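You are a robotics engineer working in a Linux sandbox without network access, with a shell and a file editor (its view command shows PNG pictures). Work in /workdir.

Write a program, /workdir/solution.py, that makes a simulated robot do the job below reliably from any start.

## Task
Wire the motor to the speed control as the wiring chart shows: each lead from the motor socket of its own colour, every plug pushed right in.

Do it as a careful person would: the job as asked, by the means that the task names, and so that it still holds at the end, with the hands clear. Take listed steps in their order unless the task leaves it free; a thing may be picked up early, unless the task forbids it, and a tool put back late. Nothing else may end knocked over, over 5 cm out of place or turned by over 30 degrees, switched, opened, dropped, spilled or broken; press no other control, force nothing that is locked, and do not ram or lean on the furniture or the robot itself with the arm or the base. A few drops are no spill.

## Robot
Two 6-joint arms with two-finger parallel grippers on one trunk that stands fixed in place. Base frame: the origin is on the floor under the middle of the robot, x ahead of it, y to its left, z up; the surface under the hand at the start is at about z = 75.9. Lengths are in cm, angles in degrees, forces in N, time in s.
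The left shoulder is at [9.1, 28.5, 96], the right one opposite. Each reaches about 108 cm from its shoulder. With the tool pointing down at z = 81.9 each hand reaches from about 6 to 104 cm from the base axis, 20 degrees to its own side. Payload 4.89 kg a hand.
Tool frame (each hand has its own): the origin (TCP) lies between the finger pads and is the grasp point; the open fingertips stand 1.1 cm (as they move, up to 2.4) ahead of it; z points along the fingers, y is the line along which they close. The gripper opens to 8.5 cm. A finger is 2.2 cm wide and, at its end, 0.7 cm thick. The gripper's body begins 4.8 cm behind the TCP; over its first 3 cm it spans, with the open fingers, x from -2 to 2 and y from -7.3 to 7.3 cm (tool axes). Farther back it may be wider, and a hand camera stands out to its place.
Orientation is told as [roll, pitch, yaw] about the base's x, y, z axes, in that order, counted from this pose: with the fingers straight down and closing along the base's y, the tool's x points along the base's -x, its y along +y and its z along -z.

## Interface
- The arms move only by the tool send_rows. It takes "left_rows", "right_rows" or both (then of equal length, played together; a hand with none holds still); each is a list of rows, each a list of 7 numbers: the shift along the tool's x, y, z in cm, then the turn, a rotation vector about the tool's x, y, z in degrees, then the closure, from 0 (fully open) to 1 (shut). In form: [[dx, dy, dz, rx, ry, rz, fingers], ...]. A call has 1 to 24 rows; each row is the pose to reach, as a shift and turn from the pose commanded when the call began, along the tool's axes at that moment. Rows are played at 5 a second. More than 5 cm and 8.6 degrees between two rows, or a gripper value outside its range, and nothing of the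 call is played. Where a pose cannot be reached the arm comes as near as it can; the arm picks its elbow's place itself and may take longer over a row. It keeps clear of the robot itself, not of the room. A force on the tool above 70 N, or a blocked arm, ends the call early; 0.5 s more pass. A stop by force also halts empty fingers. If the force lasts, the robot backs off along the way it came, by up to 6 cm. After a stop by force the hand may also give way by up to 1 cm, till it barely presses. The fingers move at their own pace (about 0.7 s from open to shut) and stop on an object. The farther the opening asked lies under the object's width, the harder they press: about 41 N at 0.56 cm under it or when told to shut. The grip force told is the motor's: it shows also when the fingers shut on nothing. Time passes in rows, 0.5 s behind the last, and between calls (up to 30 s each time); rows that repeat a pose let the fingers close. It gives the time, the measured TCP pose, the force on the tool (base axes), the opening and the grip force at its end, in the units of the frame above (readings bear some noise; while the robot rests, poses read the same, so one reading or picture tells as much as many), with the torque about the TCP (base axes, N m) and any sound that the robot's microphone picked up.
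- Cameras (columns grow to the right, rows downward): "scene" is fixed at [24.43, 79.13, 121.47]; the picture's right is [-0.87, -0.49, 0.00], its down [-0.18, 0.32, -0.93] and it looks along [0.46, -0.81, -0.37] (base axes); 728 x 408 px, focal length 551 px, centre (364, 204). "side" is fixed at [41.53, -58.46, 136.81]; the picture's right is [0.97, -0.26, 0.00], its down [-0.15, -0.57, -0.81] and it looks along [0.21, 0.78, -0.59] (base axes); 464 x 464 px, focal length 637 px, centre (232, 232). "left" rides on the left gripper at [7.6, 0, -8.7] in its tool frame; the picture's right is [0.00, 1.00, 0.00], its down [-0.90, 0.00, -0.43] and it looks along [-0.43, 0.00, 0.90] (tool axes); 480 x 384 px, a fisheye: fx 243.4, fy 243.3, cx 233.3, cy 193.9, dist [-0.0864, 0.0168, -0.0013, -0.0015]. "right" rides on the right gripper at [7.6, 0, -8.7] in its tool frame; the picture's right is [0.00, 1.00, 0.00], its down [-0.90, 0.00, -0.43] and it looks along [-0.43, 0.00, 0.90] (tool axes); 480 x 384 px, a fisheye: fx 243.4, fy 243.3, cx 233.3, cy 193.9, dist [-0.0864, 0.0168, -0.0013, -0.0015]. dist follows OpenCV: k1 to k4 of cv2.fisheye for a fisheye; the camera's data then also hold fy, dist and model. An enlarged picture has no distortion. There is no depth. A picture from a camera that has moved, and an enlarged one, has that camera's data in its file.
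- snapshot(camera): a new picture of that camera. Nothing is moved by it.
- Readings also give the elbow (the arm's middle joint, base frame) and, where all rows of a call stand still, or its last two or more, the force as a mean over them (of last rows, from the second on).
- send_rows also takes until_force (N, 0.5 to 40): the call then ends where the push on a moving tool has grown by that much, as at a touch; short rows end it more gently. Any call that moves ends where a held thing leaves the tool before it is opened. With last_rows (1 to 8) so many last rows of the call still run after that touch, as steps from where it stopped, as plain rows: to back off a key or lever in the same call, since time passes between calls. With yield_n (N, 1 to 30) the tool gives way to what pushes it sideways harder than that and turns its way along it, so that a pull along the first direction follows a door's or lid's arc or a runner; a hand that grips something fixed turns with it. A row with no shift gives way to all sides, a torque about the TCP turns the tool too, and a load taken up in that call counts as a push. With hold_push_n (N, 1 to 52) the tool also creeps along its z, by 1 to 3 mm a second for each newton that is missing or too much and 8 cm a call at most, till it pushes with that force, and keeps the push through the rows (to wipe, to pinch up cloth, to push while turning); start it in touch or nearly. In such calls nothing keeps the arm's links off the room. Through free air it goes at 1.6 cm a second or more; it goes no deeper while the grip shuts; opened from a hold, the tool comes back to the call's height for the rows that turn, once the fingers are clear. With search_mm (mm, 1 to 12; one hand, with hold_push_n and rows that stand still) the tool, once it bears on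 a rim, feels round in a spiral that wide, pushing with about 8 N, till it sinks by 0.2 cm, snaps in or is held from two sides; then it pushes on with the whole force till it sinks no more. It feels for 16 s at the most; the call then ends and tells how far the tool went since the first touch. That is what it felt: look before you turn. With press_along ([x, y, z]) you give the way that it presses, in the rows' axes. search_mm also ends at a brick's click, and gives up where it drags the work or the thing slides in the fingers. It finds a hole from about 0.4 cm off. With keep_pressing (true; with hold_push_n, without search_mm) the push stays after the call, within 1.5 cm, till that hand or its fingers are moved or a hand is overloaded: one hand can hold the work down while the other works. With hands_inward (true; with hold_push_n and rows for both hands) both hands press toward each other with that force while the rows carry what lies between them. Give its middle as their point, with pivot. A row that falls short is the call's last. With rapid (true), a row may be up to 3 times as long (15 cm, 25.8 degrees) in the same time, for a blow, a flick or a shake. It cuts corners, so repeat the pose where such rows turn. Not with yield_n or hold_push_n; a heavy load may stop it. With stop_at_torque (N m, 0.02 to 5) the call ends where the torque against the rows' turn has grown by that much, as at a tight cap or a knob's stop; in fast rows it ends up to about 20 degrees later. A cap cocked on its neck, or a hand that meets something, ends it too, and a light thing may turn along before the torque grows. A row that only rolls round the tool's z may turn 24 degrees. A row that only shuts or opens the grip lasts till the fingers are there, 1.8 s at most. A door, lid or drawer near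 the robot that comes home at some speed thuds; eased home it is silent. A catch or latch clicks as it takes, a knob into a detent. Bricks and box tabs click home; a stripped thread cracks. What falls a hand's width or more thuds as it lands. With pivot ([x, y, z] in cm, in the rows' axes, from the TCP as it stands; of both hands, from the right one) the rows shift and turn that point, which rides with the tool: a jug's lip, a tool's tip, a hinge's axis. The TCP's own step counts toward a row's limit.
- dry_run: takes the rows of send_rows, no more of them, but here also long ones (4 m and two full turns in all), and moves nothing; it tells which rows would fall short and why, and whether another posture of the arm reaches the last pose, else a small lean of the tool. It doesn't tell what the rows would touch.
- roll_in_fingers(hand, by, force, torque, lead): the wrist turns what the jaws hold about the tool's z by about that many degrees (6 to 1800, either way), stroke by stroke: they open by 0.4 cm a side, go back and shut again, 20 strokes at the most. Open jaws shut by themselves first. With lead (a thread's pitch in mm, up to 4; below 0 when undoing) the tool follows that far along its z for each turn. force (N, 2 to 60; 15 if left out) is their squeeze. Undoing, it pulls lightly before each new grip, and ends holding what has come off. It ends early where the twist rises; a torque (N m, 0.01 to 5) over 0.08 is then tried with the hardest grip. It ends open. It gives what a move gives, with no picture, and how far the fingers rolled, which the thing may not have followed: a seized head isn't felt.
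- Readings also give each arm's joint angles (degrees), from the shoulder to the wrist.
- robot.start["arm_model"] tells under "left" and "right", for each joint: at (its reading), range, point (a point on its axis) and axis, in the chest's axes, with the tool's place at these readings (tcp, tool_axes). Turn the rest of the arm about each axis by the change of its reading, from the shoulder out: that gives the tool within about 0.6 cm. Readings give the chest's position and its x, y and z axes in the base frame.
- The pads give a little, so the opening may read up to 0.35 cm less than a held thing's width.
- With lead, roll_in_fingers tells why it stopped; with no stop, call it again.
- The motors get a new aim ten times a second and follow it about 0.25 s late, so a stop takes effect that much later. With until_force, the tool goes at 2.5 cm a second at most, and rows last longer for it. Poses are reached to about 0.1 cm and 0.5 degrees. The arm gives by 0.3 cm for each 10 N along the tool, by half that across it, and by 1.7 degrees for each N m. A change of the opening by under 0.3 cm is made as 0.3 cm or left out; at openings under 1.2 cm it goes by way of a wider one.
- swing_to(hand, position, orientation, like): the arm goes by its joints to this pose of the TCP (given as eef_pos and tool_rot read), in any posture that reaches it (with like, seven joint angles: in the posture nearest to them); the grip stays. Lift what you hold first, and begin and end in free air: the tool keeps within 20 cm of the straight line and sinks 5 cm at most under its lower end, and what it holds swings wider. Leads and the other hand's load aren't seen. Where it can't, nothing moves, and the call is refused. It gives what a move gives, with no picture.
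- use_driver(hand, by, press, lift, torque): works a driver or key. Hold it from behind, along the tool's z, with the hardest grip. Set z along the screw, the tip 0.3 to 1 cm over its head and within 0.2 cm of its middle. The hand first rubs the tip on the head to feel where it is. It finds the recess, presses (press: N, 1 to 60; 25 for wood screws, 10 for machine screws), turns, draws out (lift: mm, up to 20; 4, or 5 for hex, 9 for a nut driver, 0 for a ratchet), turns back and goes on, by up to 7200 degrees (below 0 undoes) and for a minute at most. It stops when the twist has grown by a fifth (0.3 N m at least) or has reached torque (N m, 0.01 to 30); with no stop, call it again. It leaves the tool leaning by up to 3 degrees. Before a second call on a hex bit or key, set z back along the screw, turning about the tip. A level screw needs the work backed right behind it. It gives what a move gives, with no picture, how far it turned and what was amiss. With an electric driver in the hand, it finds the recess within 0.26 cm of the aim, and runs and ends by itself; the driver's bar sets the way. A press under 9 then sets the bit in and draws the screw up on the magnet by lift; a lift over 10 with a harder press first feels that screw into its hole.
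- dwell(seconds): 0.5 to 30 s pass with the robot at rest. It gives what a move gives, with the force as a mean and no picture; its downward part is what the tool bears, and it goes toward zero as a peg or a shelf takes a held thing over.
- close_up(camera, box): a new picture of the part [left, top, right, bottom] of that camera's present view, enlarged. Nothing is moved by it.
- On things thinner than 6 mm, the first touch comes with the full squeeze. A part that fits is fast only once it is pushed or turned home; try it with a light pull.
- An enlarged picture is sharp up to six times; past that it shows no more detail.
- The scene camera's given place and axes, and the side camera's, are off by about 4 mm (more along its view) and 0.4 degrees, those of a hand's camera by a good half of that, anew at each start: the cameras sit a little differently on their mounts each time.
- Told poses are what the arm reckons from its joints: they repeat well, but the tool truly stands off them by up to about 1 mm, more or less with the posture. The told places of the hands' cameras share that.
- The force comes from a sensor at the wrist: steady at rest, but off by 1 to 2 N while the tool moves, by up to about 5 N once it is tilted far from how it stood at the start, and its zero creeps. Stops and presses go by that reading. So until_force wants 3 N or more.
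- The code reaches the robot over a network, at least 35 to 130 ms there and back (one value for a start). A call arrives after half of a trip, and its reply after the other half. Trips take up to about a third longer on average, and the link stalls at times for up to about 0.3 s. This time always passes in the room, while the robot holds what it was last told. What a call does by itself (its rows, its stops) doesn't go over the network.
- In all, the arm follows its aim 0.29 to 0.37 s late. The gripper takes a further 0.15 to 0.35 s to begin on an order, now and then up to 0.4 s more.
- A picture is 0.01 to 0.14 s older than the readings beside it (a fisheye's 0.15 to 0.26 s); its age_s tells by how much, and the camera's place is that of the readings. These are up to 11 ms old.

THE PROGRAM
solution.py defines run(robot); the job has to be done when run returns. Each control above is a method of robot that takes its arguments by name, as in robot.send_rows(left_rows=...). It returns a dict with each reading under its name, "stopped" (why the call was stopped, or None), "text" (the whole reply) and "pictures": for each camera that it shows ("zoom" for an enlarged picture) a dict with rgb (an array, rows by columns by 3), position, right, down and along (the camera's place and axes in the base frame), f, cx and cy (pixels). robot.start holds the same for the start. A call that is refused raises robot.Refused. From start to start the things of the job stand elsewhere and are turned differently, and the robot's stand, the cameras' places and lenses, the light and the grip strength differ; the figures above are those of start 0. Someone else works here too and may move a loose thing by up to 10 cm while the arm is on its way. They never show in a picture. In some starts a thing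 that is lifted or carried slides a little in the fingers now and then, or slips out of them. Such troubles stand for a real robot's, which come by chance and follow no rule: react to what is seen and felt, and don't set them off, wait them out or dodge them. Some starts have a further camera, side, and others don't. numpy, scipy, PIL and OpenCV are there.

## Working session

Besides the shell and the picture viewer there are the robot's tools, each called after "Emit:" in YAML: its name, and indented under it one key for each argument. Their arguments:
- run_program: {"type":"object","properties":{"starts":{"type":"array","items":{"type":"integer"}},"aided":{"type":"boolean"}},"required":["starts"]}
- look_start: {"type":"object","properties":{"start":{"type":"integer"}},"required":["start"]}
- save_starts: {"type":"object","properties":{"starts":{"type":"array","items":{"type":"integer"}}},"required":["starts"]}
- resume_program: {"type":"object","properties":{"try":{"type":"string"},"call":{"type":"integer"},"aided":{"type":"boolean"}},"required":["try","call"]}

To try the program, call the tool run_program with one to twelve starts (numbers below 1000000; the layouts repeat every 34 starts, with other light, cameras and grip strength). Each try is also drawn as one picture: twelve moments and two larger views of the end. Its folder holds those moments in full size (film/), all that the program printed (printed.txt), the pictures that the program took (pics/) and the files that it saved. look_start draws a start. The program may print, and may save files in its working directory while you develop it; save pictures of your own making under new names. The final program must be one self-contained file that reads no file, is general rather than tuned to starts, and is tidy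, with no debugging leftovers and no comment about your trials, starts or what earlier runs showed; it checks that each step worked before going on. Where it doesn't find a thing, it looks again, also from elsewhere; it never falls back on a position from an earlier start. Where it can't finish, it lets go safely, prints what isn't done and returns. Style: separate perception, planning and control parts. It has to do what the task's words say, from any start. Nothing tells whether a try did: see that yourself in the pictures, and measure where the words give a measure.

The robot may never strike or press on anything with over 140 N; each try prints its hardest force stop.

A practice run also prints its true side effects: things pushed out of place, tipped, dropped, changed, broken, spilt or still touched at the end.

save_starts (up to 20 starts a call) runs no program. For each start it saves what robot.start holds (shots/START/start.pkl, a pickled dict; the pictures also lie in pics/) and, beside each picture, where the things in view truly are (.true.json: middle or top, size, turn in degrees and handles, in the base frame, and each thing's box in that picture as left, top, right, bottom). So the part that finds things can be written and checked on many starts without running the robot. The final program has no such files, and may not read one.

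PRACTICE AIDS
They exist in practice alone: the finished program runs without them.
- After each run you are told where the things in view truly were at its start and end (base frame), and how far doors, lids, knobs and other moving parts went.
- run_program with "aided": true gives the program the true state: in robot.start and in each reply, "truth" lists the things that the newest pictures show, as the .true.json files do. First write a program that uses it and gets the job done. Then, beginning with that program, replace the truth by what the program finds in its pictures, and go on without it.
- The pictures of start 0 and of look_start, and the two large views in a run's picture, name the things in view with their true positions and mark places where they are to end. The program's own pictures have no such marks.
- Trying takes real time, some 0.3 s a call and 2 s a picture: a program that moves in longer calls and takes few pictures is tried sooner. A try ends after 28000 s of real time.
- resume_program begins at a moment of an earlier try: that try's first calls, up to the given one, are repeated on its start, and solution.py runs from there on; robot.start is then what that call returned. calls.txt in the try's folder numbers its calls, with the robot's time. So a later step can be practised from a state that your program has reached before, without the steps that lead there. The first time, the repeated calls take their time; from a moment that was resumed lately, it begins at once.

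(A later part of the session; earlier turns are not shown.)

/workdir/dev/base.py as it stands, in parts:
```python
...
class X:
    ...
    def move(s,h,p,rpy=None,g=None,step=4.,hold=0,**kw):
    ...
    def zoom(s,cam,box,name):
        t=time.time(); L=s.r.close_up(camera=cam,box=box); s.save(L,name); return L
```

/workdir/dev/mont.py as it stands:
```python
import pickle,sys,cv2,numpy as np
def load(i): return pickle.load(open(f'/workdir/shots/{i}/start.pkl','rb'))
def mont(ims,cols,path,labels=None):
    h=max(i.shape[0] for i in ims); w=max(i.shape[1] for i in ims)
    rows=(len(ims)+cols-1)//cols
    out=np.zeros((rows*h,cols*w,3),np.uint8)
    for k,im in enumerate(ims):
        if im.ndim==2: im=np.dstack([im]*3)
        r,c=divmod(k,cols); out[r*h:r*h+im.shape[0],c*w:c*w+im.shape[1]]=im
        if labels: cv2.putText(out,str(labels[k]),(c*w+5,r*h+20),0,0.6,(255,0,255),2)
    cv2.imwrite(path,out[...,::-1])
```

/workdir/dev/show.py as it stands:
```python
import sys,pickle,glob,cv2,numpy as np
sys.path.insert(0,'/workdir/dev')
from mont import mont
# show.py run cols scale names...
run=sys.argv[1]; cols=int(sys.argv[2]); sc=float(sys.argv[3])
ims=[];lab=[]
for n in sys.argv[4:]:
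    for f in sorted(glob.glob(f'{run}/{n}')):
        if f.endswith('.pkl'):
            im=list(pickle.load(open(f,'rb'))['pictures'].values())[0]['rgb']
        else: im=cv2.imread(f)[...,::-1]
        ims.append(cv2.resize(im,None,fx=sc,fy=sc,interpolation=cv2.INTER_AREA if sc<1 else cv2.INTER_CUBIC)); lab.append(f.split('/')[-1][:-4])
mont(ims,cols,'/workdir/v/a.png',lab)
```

View /workdir/v/a.png

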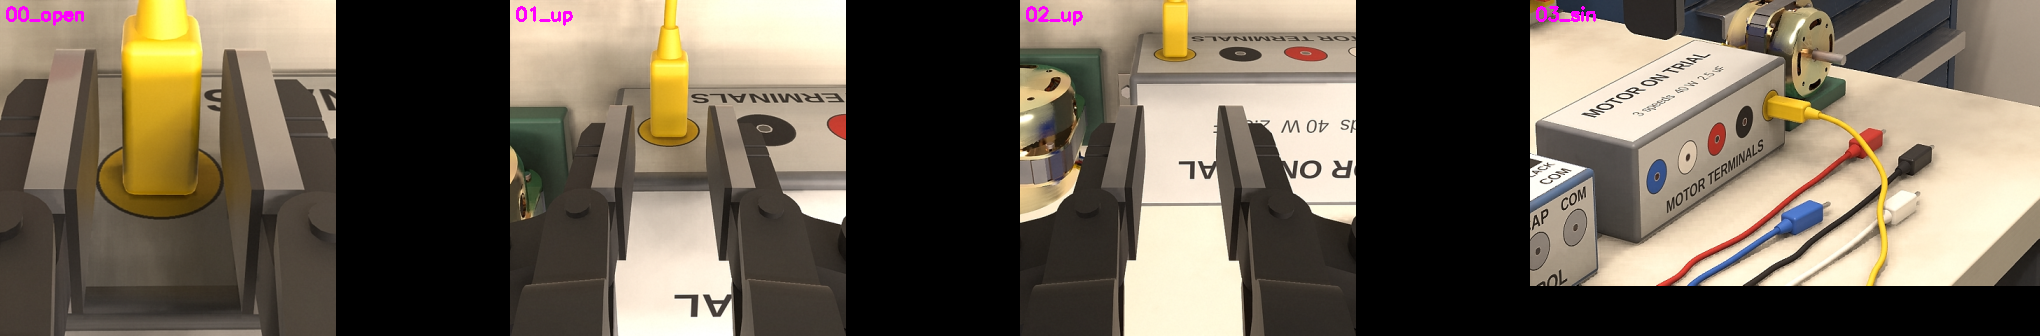

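```bash
cd /workdir
mkdir -p src; cat > src/10_head.py <<'E'
"""Wire the motor to the speed control with five patch leads, as the wiring chart shows.

Lengths are in cm, angles in degrees, forces in N. The file has three parts:
perception (pictures in, places out), planning (places in, poses out) and control
(everything that talks to the robot).
"""
import itertools
from dataclasses import dataclass, field

import cv2
import numpy as np
from scipy import ndimage
from scipy.optimize import least_squares, linear_sum_assignment
from scipy.spatial.transform import Rotation

COLOURS = ("red", "blue", "yellow", "black", "white")
BENCH_Z = 75.9

# The two boxes.
BOX_HALF_WIDTH, BOX_DEPTH, BOX_HEIGHT = 9.3, 7.2, 7.1
SOCKET_PITCH, SOCKET_HEIGHT, DISC_RADIUS, HOLE_RADIUS = 3.6, 4.0, 1.14, 0.2
CHART_PITCH, CHART_SETBACK = 3.44, 3.75

# A plug, measured from the middle of its body; the pin points forward.
BODY_HALF_LENGTH, BODY_HALF_WIDTH, PIN_LENGTH, SLEEVE_LENGTH = 1.5, 0.65, 1.4, 1.0
CORD_RADIUS, CORD_LENGTH = 0.2, 36.0

UP = np.array([0.0, 0.0, 1.0])


# ======================================================================================
# Geometry
# ======================================================================================

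def turn(axis, degrees):
    return Rotation.from_euler(axis, degrees, degrees=True).as_matrix()


def wrap(degrees):
    return (degrees + 180.0) % 360.0 - 180.0


def heading(vector):
    return float(np.degrees(np.arctan2(vector[1], vector[0])))


@dataclass
class Frame:
    """An origin with three axes (the columns of a rotation)."""
    origin: np.ndarray
    axes: np.ndarray

    @staticmethod
    def level(origin, yaw):
        return Frame(np.array(origin, float), turn("z", yaw))

    @property
    def yaw(self):
        return heading(self.axes[:, 0])

    def point(self, x, y=0.0, z=0.0):
        return self.outer(np.stack(np.broadcast_arrays(x, y, z), -1))

    def outer(self, local):
        return self.origin + np.asarray(local) @ self.axes.T

    def inner(self, points):
        return (np.asarray(points) - self.origin) @ self.axes

    def shifted(self, shift):
        return Frame(self.origin + shift, self.axes)

    def moved(self, x, y=0.0, z=0.0):
        return Frame(self.point(x, y, z), self.axes)

    def holding(self, local):
        """The frame that is given as `local` in this one."""
        return Frame(self.outer(local.origin), self.axes @ local.axes)

    def relative(self, other):
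        """`other` as seen from this frame."""
        return Frame(self.inner(other.origin), self.axes.T @ other.axes)

    def inverse(self):
        return Frame(-self.origin @ self.axes, self.axes.T)


E
cat > src/20_picture.py <<'E'
# ======================================================================================
# Perception
# ======================================================================================

class Picture:
    """An image together with the camera that took it."""

    def __init__(self, data):
        self.rgb = np.asarray(data["rgb"], np.float32)
        self.frame = Frame(np.array(data["position"], float),
                           np.column_stack([data["right"], data["down"], data["along"]]))
        self.focal = np.array([data["f"], data.get("fy", data["f"])])
        self.centre = np.array([data["cx"], data["cy"]]) - 0.5
        self.dist = data["dist"] if data.get("model") == "fisheye" else None

    def pixels(self, local):
        """Where points that are given in the camera's own frame appear."""
        across, depth = local[..., :2], local[..., 2:]
        if self.dist is None:
            return self.centre + self.focal * across / np.maximum(depth, 1e-3)
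        radius = np.maximum(np.linalg.norm(across, axis=-1, keepdims=True), 1e-9)
        angle = np.minimum(np.arctan2(radius, depth), 1.4)
        bent = angle * (1 + sum(k * angle ** (2 * i + 2) for i, k in enumerate(self.dist)))
        return self.centre + self.focal * across / radius * bent

    def project(self, points):
        return self.pixels(self.frame.inner(points))

    def sample(self, points, image=None):
        """The image at a 2D array of points, and which of them lie inside it."""
        at = self.project(points).astype(np.float32)
        height, width = self.rgb.shape[:2]
        inside = (at >= 0).all(-1) & (at <= [width - 1, height - 1]).all(-1)
        at = np.clip(at, -2, max(height, width) + 1)
        return cv2.remap(self.rgb if image is None else image, at[..., 0], at[..., 1],
                         cv2.INTER_LINEAR, borderMode=cv2.BORDER_REPLICATE), inside


def ramp(value, low, high):
    return np.clip((value - low) / (high - low), 0.0, 1.0)


def hues(rgb):
    """How red, blue and yellow each pixel is, from 0 to 1."""
    r, g, b = rgb[..., 0], rgb[..., 1], rgb[..., 2]
    top = rgb.max(-1) + 0.04 * rgb.max()
    return {"red": ramp((r - np.maximum(g, b) - np.maximum(g - b, 0)) / top, 0.15, 0.4),
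            "blue": ramp((b - np.maximum(r, 0.5 * (r + g))) / top, 0.12, 0.35),
            "yellow": ramp((np.minimum(r, g) - b - 0.5 * np.abs(r - g)) / top, 0.13, 0.33)}


def name_colours(samples):
    """Names five colour samples, each differently; also gives the worst fit, from 0 to 1."""
    samples = np.asarray(samples, float)
    brightest = samples[samples.min(1).argmax()]
    balanced = samples / np.maximum(brightest, 1.0)
    fit = hues(balanced)
    fit["black"] = 1 - ramp(balanced.max(1), 0.3, 0.6)
    fit["white"] = ramp(balanced.min(1), 0.6, 0.95)
    table = np.column_stack([fit[colour] for colour in COLOURS])
    rows, columns = linear_sum_assignment(-table)
    return [COLOURS[c] for c in columns], float(table[rows, columns].min())


def find_chart(picture):
    """The speed control's frame, found by the row of colour patches on its top, or None.

    A box's frame stands on the bench under its middle socket; x points into the box.
    """
    step, top_z = 0.3, BENCH_Z + BOX_HEIGHT
    x, y = np.meshgrid(np.arange(-20, 125, step), np.arange(-115, 115, step), indexing="ij")
    ground = np.dstack([x, y, np.full_like(x, top_z)])
    flat, inside = picture.sample(ground)
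    blobs = []
    for colour, strength in hues(flat).items():
        mask = ndimage.binary_opening((strength > 0.6) & inside, np.ones((4, 4)))
        _, _, stats, middles = cv2.connectedComponentsWithStats(mask.astype(np.uint8))
        areas = stats[:, cv2.CC_STAT_AREA] * step ** 2
        blobs.append([ground[0, 0, :2] + step * m[::-1] for m in middles[(areas > 2.5) & (areas < 10)]])
    best, best_fit = None, 0.4
    for trio in itertools.product(*blobs):
        trio = np.array(trio)
        if np.ptp(trio, axis=0).max() > 5 * CHART_PITCH:
            continue
        for places in itertools.permutations(range(-2, 3), 3):
            design = np.column_stack([np.ones(3), places])
            middle, stride = np.linalg.lstsq(design, trio, rcond=None)[0]
            miss = np.abs(design @ [middle, stride] - trio).max()
            miss += abs(np.linalg.norm(stride) - CHART_PITCH)
            chart = Frame.level([*middle, top_z], heading(stride) - 90)
            if miss > 0.6 or chart.axes[:, 0] @ chart.origin < 0:
                continue
            fit = name_colours(chart_patches(picture, chart))[1] - 0.5 * miss
            edge, _ = picture.sample(chart.point([[-1.0], [0.0], [1.0]], np.linspace(-8, 8, 33), 0))
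            if fit > best_fit and np.percentile(edge.min(-1), 90) > 60:
                best, best_fit = chart.moved(-CHART_SETBACK, 0, -BOX_HEIGHT), fit
    return best


def chart_patches(picture, chart):
    """The colours of the chart's five patches, from right to left."""
    x, y = np.meshgrid(np.linspace(-0.6, 0.6, 7), np.linspace(-0.7, 0.7, 7))
    return [np.median(picture.sample(chart.point(x, y + k * CHART_PITCH))[0], axis=(0, 1))
            for k in range(-2, 3)]


E
cat > dev/build.py <<'E'
import glob,sys
t=''.join(open(f).read() for f in sorted(glob.glob('/workdir/src/*.py'))).rstrip()+'\n'
open('/workdir/dev/sol.py','w').write(t)
for f in sys.argv[1:]: t+='\n\n'+open(f).read()
open('/workdir/solution.py','w').write(t)
E
python3 dev/build.py; cat > /tmp/t.py <<'E'
import sys,json,glob,time; sys.path.insert(0,'dev')
from sol import *; from mont import *
out={}
for i in range(24):
    s=load(i); r={}
    t=time.time()
    for c,p in s['pictures'].items():
        f=find_chart(Picture(p)); r[c]=f
    print(i,'%.1fs'%(time.time()-t),' '.join('%s:%s'%(c[:2],'-' if f is None else '(%.1f %.1f %.0f)'%(*f.origin[:2],f.yaw)) for c,f in r.items()))
    out[i]={c:(f.origin,f.yaw) for c,f in r.items() if f is not None}
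pickle.dump(out,open('/tmp/charts.pkl','wb'))
E
python3 /tmp/t.py
```

```text
0 0.3s sc:(77.9 19.7 -1) ri:(78.2 20.7 -1) le:- si:(78.1 19.1 -1)
1 0.3s sc:(83.3 13.7 1) ri:- le:- si:(83.3 14.4 -1)
2 0.3s sc:(78.9 18.6 1) ri:- le:- si:(78.3 19.7 1)
3 0.3s sc:(72.5 20.6 -1) ri:(73.5 19.4 0) le:(73.0 23.3 -0) si:(73.2 19.6 0)
4 0.3s sc:(62.3 -41.0 -45) ri:(62.3 -41.7 -45) le:(59.7 -43.8 -45) si:(61.9 -41.9 -45)
5 0.3s sc:(78.5 9.5 1) ri:(78.6 9.8 -1) le:- si:(78.0 9.3 1)
6 0.3s sc:(77.0 4.9 -0) ri:- le:(78.3 4.2 0) si:(77.8 4.9 0)
7 0.3s sc:(88.5 9.9 1) ri:- le:- si:(88.5 9.9 0)
8 0.3s sc:(82.1 5.4 0) ri:- le:- si:(83.4 4.2 1)
9 0.3s sc:(60.1 31.2 45) ri:(49.0 56.6 44) le:(48.5 55.5 45) si:(48.0 54.8 45)
10 0.3s sc:(81.7 -0.6 0) ri:- le:- si:(83.8 -0.7 0)
11 0.3s sc:(82.9 4.1 0) ri:(83.5 4.8 0) le:(82.7 4.5 -1) si:(83.5 4.4 0)
12 0.3s sc:(79.2 13.8 -0) ri:(78.4 14.5 -0) le:(78.4 14.5 -1) si:(78.0 14.7 1)
13 0.3s sc:(90.0 0.9 -0) ri:(88.4 -0.5 -1) le:(88.6 -0.5 0) si:(88.3 0.1 0)
14 0.3s sc:(88.2 12.2 1) ri:(80.2 -14.7 0) le:(88.4 9.6 -0) si:(88.6 9.8 0)
15 0.3s sc:(77.2 9.1 -0) ri:(78.1 9.4 -0) le:(78.0 9.2 -0) si:(77.9 9.5 -1)
16 0.3s sc:(88.0 8.8 -0) ri:(87.9 9.4 1) le:(87.9 9.2 1) si:(88.3 9.8 0)
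17 0.3s sc:(84.4 0.8 1) ri:- le:(83.5 4.5 -0) si:(83.2 4.7 -0)
18 0.3s sc:(77.4 9.5 1) ri:- le:- si:(78.1 9.5 -0)
19 0.3s sc:(48.4 54.4 45) ri:- le:- si:(48.8 55.2 46)
20 0.3s sc:(83.4 19.5 0) ri:- le:- si:(82.9 19.6 -0)
21 0.3s sc:(78.8 -1.0 0) ri:(78.0 -1.1 -0) le:- si:(78.3 -0.6 1)
22 0.3s sc:(82.6 1.3 -2) ri:(83.4 -0.8 -1) le:(83.1 -0.6 1) si:(83.5 -0.1 0)
23 0.3s sc:(82.9 14.7 0) ri:(82.7 14.4 -0) le:- si:(83.3 14.2 -0)
```

```bash
cd /workdir; cat > dev/truth.py <<'E'
import json,glob,pickle,numpy as np
def things(i):
    d={}
    for f in glob.glob(f'/workdir/shots/{i}/pics/*.true.json'):
        for t in json.load(open(f))['things']: d[(t['name'],tuple(t['centre']))]=t
    return d
def bench(i):
    c=pickle.load(open('/workdir/dev/charts.pkl','rb'))[i]['side']
    yaw=round(c[1]/45)*45
    o=c[0].copy()
    if yaw==0: o[0]=round((o[0]-0.3-77.5)/5)*5+77.5; o[1]=round((o[1]-19.5)/5)*5+19.5
    else: o[:2]-=0.5*np.array([np.cos(np.radians(yaw)),np.sin(np.radians(yaw))])
    return o,yaw
E
cp /tmp/charts.pkl dev/; cat > /tmp/t.py <<'E'
import sys,json,glob,time; sys.path.insert(0,'dev')
from sol import *; from mont import *; from truth import *
for i in range(24):
    o,yaw=bench(i); F=Frame.level(o,yaw); d=things(i)
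    L=[(k[0][:3],*F.inner(k[1])) for k in sorted(d) if 'plug' in k[0]]
    L.sort(key=lambda t:(t[2]<-11,-t[1]))
    print('%2d'%i,' '.join('%s%5.1f,%3.0f'%(n,-x,y) for n,x,y,z in L))
E
python3 /tmp/t.py
```

```text
 0 red  2.7,  6 blu  3.8, 19 bla  8.6,  7 whi  9.4, 15 yel 15.4, 10 red  5.5,-35 blu  7.7,-22 bla 10.0,-34 whi 12.5,-26 yel 16.7,-31
 1 red  4.1,  8 bla  8.7,  7 blu  9.4, 22 whi 11.9,  8 yel 15.2,  9 blu  0.9,-18 red  1.3,-33 bla  8.7,-34 whi 11.6,-33 yel 14.8,-32
 2 blu  2.5, 22 red  3.7, 12 whi  9.6, 23 bla 11.7, 15 yel 15.5, 11 blu  0.8,-18 red  1.5,-29 bla  9.8,-26 whi 11.6,-18 yel 15.1,-30
 3 whi  1.6, 14 red  3.7,  4 blu  6.4, 11 bla  9.7,  4 yel 16.3,  8 red  3.5,-37 blu  7.4,-29 bla 10.4,-37 whi 11.5,-26 yel 15.9,-33
 4 red  1.5,  5 blu  6.6, 11 whi  9.7, 14 bla 11.6,  5 yel 15.1, -3 red  1.9,-36 blu  6.1,-30 yel  7.6,-43 whi 11.7,-27 bla 14.8,-35
 5 blu  1.2, 19 red  1.9, 10 bla  9.3, 11 whi 15.8, 12 yel 16.8,  2 blu  0.7,-22 red  1.9,-31 bla  8.7,-30 yel 12.3,-39 whi 12.4,-28
 6 blu  3.7, 15 red  4.1,  4 bla  9.7,  8 whi 13.4,  5 yel 16.9,  6 blu  0.8,-26 red  5.2,-36 bla  9.2,-33 whi 12.7,-36 yel 16.7,-35
 7 red  1.2, 14 whi  3.1, 21 bla  7.9,  6 blu 11.3, 15 yel 15.8, 10 red  2.2,-27 blu  6.4,-26 bla 10.0,-34 whi 12.6,-18 yel 16.9,-31
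 8 blu -0.4, 19 red  2.7,  7 whi  9.4, 19 yel 16.0,  2 bla 16.1,  8 red  1.6,-34 blu  5.7,-21 bla 10.7,-31 whi 11.6,-22 yel 14.2,-39
 9 blu  0.9, 15 red  3.6,  8 bla  8.5,  4 yel 14.7, 12 whi 16.3, 19 red  4.2,-33 blu  5.5,-25 bla  7.5,-37 yel 16.2,-29 whi 16.7,-22
10 red  1.6, 10 blu  5.7, 21 bla  9.3,  6 whi 12.0, 17 yel 14.2,  4 blu  5.6,-20 red  5.7,-31 bla 10.6,-35 whi 11.2,-24 yel 15.7,-37
11 red  3.0,  4 bla  8.9,  5 blu  9.1, 21 whi 12.2,  8 yel 16.2,  0 blu  0.9,-19 red  1.9,-36 bla 10.2,-36 whi 13.5,-33 yel 14.2,-41
12 red  1.8,  6 whi  1.8, 18 blu  6.6, 14 bla 10.5,  9 yel 14.2,  3 red  5.1,-35 blu  7.0,-26 bla 10.0,-32 whi 13.4,-21 yel 14.1,-38
13 red  1.2,  6 blu  4.6, 20 bla  8.6,  3 whi 11.6,  9 yel 14.6,  9 red  5.0,-34 blu  6.6,-21 bla  8.6,-38 whi 11.5,-32 yel 14.5,-32
14 red  2.4, 10 blu  6.0, 18 bla  9.3,  1 whi 10.1, 14 yel 14.6, 11 red  2.3,-30 blu  7.3,-23 bla  9.1,-40 whi 11.2,-27 yel 15.5,-30
15 red  3.2, 11 blu  7.5, 11 bla  8.1,  2 whi 11.7, 11 yel 16.7,  9 red  2.0,-30 blu  6.0,-30 bla 10.9,-39 whi 11.7,-30 yel 14.9,-32
16 blu  1.3, 20 red  4.5,  6 bla  8.8,  2 whi 11.7, 11 yel 16.3,  8 red  4.0,-35 blu  6.5,-21 bla  9.5,-39 whi 11.7,-30 yel 14.7,-33
17 blu  2.5, 16 red  5.1,  7 bla  9.3,  3 whi  9.4, 18 yel 15.6, -4 yel  3.1,-42 red  4.0,-34 blu  5.4,-25 bla  8.3,-38 whi 15.4,-22
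18 blu -1.6, 21 red  3.9,  3 whi 10.5, 16 yel 13.9,  1 bla 16.2, 10 blu  3.4,-20 red  7.9,-38 whi 11.0,-26 yel 14.6,-40 bla 16.6,-32
19 red  1.6,  8 blu  6.3, 11 bla  9.3,  7 whi 13.0,  9 yel 17.8,  3 red  2.9,-33 blu  6.2,-30 bla  9.3,-34 whi 13.0,-32 yel 16.1,-37
20 red  2.5,  5 bla  4.2, 19 blu  8.2, 11 whi  9.2, 16 yel 15.1,  8 red  1.4,-36 blu  5.7,-30 bla  8.8,-22 whi 12.2,-24 yel 15.8,-33
21 blu  0.1, 16 red  4.8,  3 bla  9.2,  7 yel 12.7,  4 whi 14.5, 14 red  2.1,-38 blu  6.2,-25 bla  8.7,-34 yel 16.4,-37 whi 17.4,-27
22 red  1.3, 11 blu  7.5, 16 bla  9.0,  3 whi 11.3, 18 yel 16.1,  3 red  1.5,-30 blu  6.2,-24 bla 10.7,-38 whi 12.1,-23 yel 16.8,-38
23 red  1.6,  9 blu  5.2, 15 bla  7.9,  1 whi 10.1, 14 yel 14.8,  5 blu  1.0,-26 red  4.8,-31 bla  5.7,-40 whi 12.2,-27 yel 15.9,-36
```

```bash
cd /workdir
cat dev/base.py > solution.py; cat >> solution.py <<'E'
def tru(x,names=('blue plug','red plug')):
    L=x.r.snapshot(camera='side')
    T=L['truth']; T=T['things'] if isinstance(T,dict) else T
    print('  truth',[(t['name'][:3],t['centre']) for t in T if t['name'] in names])
def zoom_at(x,P,r,name):
    p=x.r.start['pictures']['scene']; d=np.array(P)-p['position']; z=d@p['along']
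    u=p['cx']+p['f']*(d@p['right'])/z; v=p['cy']+p['f']*(d@p['down'])/z; k=p['f']*r/z
    x.zoom('scene',[max(0,u-k*1.78),max(0,v-k),min(728,u+k*1.78),min(408,v+k)],name)
def run(robot):
    x=X(robot); h='left'
    sc=robot.start['pictures']['scene']; a=sc['along']; yaw=np.degrees(np.arctan2(a[1],a[0]))
    P=sc['position']+np.array([a[0],a[1],0])/np.hypot(*a[:2])*55+[0,0,-14]
    print(P,yaw)
    x.move(h,P,[0,0,yaw],g=1,hold=3); zoom_at(x,P+[0,0,4],9,'gx')
    x.move(h,P,[0,0,yaw],g=0.72,hold=3); zoom_at(x,P+[0,0,4],9,'gx2')
    x.move(h,P,[0,0,yaw+90],g=0.85,hold=3); zoom_at(x,P+[0,0,4],9,'gy')
    x.move(h,[55,40,104],[0,0,0])
    h='right'
    tru(x)
    # probe the face with the links
    x.move(h,[77,-12,90],[0,0,0],g=1)
    x.move(h,[78,-12,79.7],hold=1)
    x.move(h,[82,-12,79.7],step=0.3,until_force=3)
    xf=x.cmd[h][0][0]
    x.move(h,[xf-0.15,-12,80.5])
    for name,y in (('red',-18.1),('blue',-3.1)):
        x.move(h,[xf-0.15,y,80.5],hold=1)
        x.move(h,[xf-0.15,y,78.5],step=0.2,until_force=3)
        z=x.cmd[h][0][2]
        zoom_at(x,[xf,y,78],4,name)
        x.move(h,[xf-0.15,y,z-0.1],hold=2)
        x.move(h,[xf-1.15,y,z-0.1],step=0.3)
        x.move(h,[xf-3.15,y,z-0.1],step=0.3)
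        zoom_at(x,[xf,y,78],4,name)
        x.move(h,[xf-3.15,y,84],hold=1)
        x.zoom(h,[150,100,330,280],name)
        tru(x)
E
```

```text
(no output)
```

Emit:
run_program:
  starts: [1]
  aided: true

```text
start 1: the program ran to its end; ended at 39 s after 32 calls; force stops 0; side effects: none; picture: runs/008_start1/film.png
truly, at the start (base frame, cm): yellow patch lead middle [67.5, 3.4, 76.2]; yellow plug middle [67.3, 23.9, 76.5], turned 69.0 degrees; yellow plug middle [67.7, -17.1, 76.5], turned -85.0 degrees; white patch lead middle [70.8, 1.8, 76.2]; white plug middle [70.6, 22.3, 76.5], turned 75.0 degrees; white plug middle [70.9, -18.7, 76.5], turned -94.0 degrees; black patch lead middle [73.9, 0.8, 76.2]; black plug middle [73.8, 21.3, 76.5], turned 79.0 degrees; black plug middle [73.8, -19.7, 76.5], turned -88.0 degrees; blue patch lead middle [76.5, 16.6, 76.2]; blue plug middle [73.1, 36.8, 76.5], turned 131.0 degrees; blue plug middle [81.6, -3.1, 76.6], turned -79.0 degrees; red patch lead middle [80.2, 2.2, 76.2]; red plug middle [78.4, 22.5, 76.5], turned 84.0 degrees; red plug middle [81.2, -18.2, 76.5], turned -101.0 degrees
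truly, at the end (base frame, cm): yellow patch lead middle [67.5, 3.4, 76.2]; yellow plug middle [67.3, 23.9, 76.5], turned 69.0 degrees; yellow plug middle [67.7, -17.1, 76.5], turned -85.0 degrees; white patch lead middle [70.8, 1.8, 76.2]; white plug middle [70.6, 22.3, 76.5], turned 75.0 degrees; white plug middle [70.9, -18.7, 76.5], turned -94.0 degrees; black patch lead middle [73.9, 0.8, 76.2]; black plug middle [73.8, 21.3, 76.5], turned 79.0 degrees; black plug middle [73.8, -19.7, 76.5], turned -88.0 degrees; blue patch lead middle [76.4, 16.8, 76.2]; blue plug middle [73.0, 37.0, 76.5], turned 48.0 degrees; blue plug middle [80.4, -3.3, 76.6], turned -79.0 degrees; red patch lead middle [79.6, 2.3, 76.2]; red plug middle [78.4, 22.5, 76.5], turned 102.0 degrees; red plug middle [78.7, -18.2, 76.5], turned -85.0 degrees; meter switch middle [101.6, 14.0, 78.2], turned to 0.0 degrees (shut 0.0, open 90.0)
truly, parts that move: meter switch turns from 0 (shut) to 90 (open) degrees: 0 at the start, 0 to 0 on the way, 0 at the end; red mains switch turns from 0 (shut) to 90 (open) degrees: 0 at the start, 0 to 0 on the way, 0 at the end
 76.5])]
move right [ 77 -12  90] 7 -> 12.8 [77.02, -11.95, 89.91] [-0.1, 0.2, -0.1] F [-0.2, -0.9, 0.3] [0.13, -0.04, -0.02] w 0.0 17.8  []
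move right [ 78.  -12.   79.7] 4 -> 14.3 [77.99, -12.0, 79.7] [0.0, 0.0, -0.1] F [-0.3, 0.0, 0.3] [-0.01, -0.05, 0.0] w 0.0 18.5  []
move right [ 82.  -12.   79.7] 14 -> 17.4 [80.96, -12.0, 79.64] [0.0, -0.1, -0.1] F [-0.1, 0.1, -0.1] [-0.03, 0.0, 0.0] w 0.0 18.3 stopped in row 13 (r []
move right [ 80.81 -12.    80.5 ] 1 -> 18.4 [80.77, -11.99, 80.54] [0.0, 0.0, -0.1] F [0.2, -0.6, -0.5] [0.08, 0.03, -0.03] w 0.0 18.0  []
move right [ 80.81 -18.1   80.5 ] 3 -> 19.7 [80.76, -18.1, 80.55] [0.0, 0.0, -0.1] F [0.0, -0.1, -0.2] [0.0, 0.01, 0.0] w 0.0 18.6  []
move right [ 80.81 -18.1   78.5 ] 10 -> 21.9 [80.75, -18.11, 79.57] [0.0, 0.0, -0.1] F [0.4, 0.0, 0.7] [0.01, 0.07, -0.01] w 0.0 20.1 stopped in row 8 (ri []
move right [ 80.81 -18.1   79.47] 3 -> 23.3 [80.79, -18.05, 79.59] [-0.1, 0.0, -0.1] F [-0.6, -0.5, 3.4] [-0.09, 0.06, -0.01] w 0.0 20.2  []
move right [ 79.81 -18.1   79.47] 4 -> 24.8 [79.87, -18.08, 79.59] [0.0, -0.1, -0.1] F [1.4, -0.3, 2.1] [0.15, -0.03, 0.0] w 0.0 20.2  []
move right [ 77.81 -18.1   79.47] 7 -> 27.0 [77.86, -18.06, 79.6] [0.0, -0.1, -0.1] F [2.0, -0.7, 2.4] [0.07, 0.05, -0.01] w 0.0 19.8  []
move right [ 77.81 -18.1   84.  ] 3 -> 28.4 [77.8, -18.07, 84.04] [0.0, 0.0, -0.1] F [-0.2, 0.1, -0.3] [-0.03, -0.03, -0.03] w 0.0 17.7  []
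  truth [('blu', [73.1, 36.8, 76.5]), ('blu', [81.6, -3.1, 76.6]), ('red', [78.4, 22.5, 76.5]), ('red', [78.7, -18.2, 76.5])]
move right [80.81 -3.1  80.5 ] 5 -> 30.4 [80.78, -3.05, 80.46] [0.0, 0.0, -0.1] F [0.3, -0.7, -0.1] [0.1, 0.03, -0.01] w 0.0 18.0  []
move right [80.81 -3.1  78.5 ] 10 -> 32.5 [80.84, -3.05, 79.56] [0.0, 0.0, -0.1] F [-0.2, -0.7, 0.8] [0.08, -0.05, 0.0] w 0.0 20.0 stopped in row 7 (ri []
move right [80.81 -3.1  79.46] 3 -> 33.9 [80.78, -3.08, 79.58] [0.1, -0.1, 0.0] F [1.0, 0.6, 3.0] [0.08, -0.02, 0.01] w 0.0 20.0  []
move right [79.81 -3.1  79.46] 4 -> 35.4 [79.86, -3.11, 79.57] [0.0, -0.1, -0.1] F [1.1, 0.1, 2.1] [-0.07, -0.08, -0.02] w 0.0 20.5  []
move right [77.81 -3.1  79.46] 7 -> 37.5 [77.83, -3.16, 79.48] [0.0, 0.0, -0.1] F [-0.1, -0.2, -0.2] [0.04, -0.01, -0.01] w 0.0 18.7  []
move right [77.81 -3.1  84.  ] 3 -> 39.0 [77.82, -3.14, 84.04] [0.0, 0.0, -0.1] F [0.3, -0.3, -0.2] [0.05, 0.04, -0.01] w 0.0 18.2  []
  truth [('blu', [73.0, 37.0, 76.5]), ('blu', [80.4, -3.3, 76.6]), ('red', [78.4, 22.5, 76.5]), ('red', [78.7, -18.2, 76.5])]
```

```bash
cd /workdir; cut -c1-170 runs/008_start1/printed.txt | head -14; python3 dev/show.py runs/008_start1 3 0.9 '*.pkl'
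```

```text
[ 52.54582929  25.59896263 109.01      ] -50.55192133295607
move left [ 52.55  25.6  109.01] 10 -> 2.7 [52.58, 25.61, 109.01] [0.2, -0.1, -50.5] F [0.1, 0.1, -0.2] [-0.01, 0.02, 0.01] w 0.0 24.2  []
move left [ 52.55  25.6  109.01] 4 -> 4.7 [52.58, 25.61, 109.01] [0.2, -0.1, -50.5] F [0.1, 0.1, -0.2] [-0.02, 0.02, 0.01] w 2.42 0.0  []
move left [ 52.55  25.6  109.01] 15 -> 8.6 [52.55, 25.58, 109.01] [0.1, -0.1, 39.3] F [0.7, 0.8, -0.3] [-0.11, 0.07, 0.0] w 1.29 0.1  []
move left [ 55  40 104] 5 -> 10.6 [55.0, 39.99, 104.03] [0.1, -0.1, 0.1] F [0.5, -0.2, 0.3] [0.02, 0.05, 0.01] w 1.29 0.1  []
  truth [('blu', [73.1, 36.8, 76.5]), ('blu', [81.6, -3.1, 76.6]), ('red', [78.4, 22.5, 76.5]), ('red', [81.2, -18.2, 76.5])]
move right [ 77 -12  90] 7 -> 12.8 [77.02, -11.95, 89.91] [-0.1, 0.2, -0.1] F [-0.2, -0.9, 0.3] [0.13, -0.04, -0.02] w 0.0 17.8  []
move right [ 78.  -12.   79.7] 4 -> 14.3 [77.99, -12.0, 79.7] [0.0, 0.0, -0.1] F [-0.3, 0.0, 0.3] [-0.01, -0.05, 0.0] w 0.0 18.5  []
move right [ 82.  -12.   79.7] 14 -> 17.4 [80.96, -12.0, 79.64] [0.0, -0.1, -0.1] F [-0.1, 0.1, -0.1] [-0.03, 0.0, 0.0] w 0.0 18.3 stopped in row 13 (r []
move right [ 80.81 -12.    80.5 ] 1 -> 18.4 [80.77, -11.99, 80.54] [0.0, 0.0, -0.1] F [0.2, -0.6, -0.5] [0.08, 0.03, -0.03] w 0.0 18.0  []
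move right [ 80.81 -18.1   80.5 ] 3 -> 19.7 [80.76, -18.1, 80.55] [0.0, 0.0, -0.1] F [0.0, -0.1, -0.2] [0.0, 0.01, 0.0] w 0.0 18.6  []
move right [ 80.81 -18.1   78.5 ] 10 -> 21.9 [80.75, -18.11, 79.57] [0.0, 0.0, -0.1] F [0.4, 0.0, 0.7] [0.01, 0.07, -0.01] w 0.0 20.1 stopped in row 8 (ri []
move right [ 80.81 -18.1   79.47] 3 -> 23.3 [80.79, -18.05, 79.59] [-0.1, 0.0, -0.1] F [-0.6, -0.5, 3.4] [-0.09, 0.06, -0.01] w 0.0 20.2  []
move right [ 79.81 -18.1   79.47] 4 -> 24.8 [79.87, -18.08, 79.59] [0.0, -0.1, -0.1] F [1.4, -0.3, 2.1] [0.15, -0.03, 0.0] w 0.0 20.2  []
```

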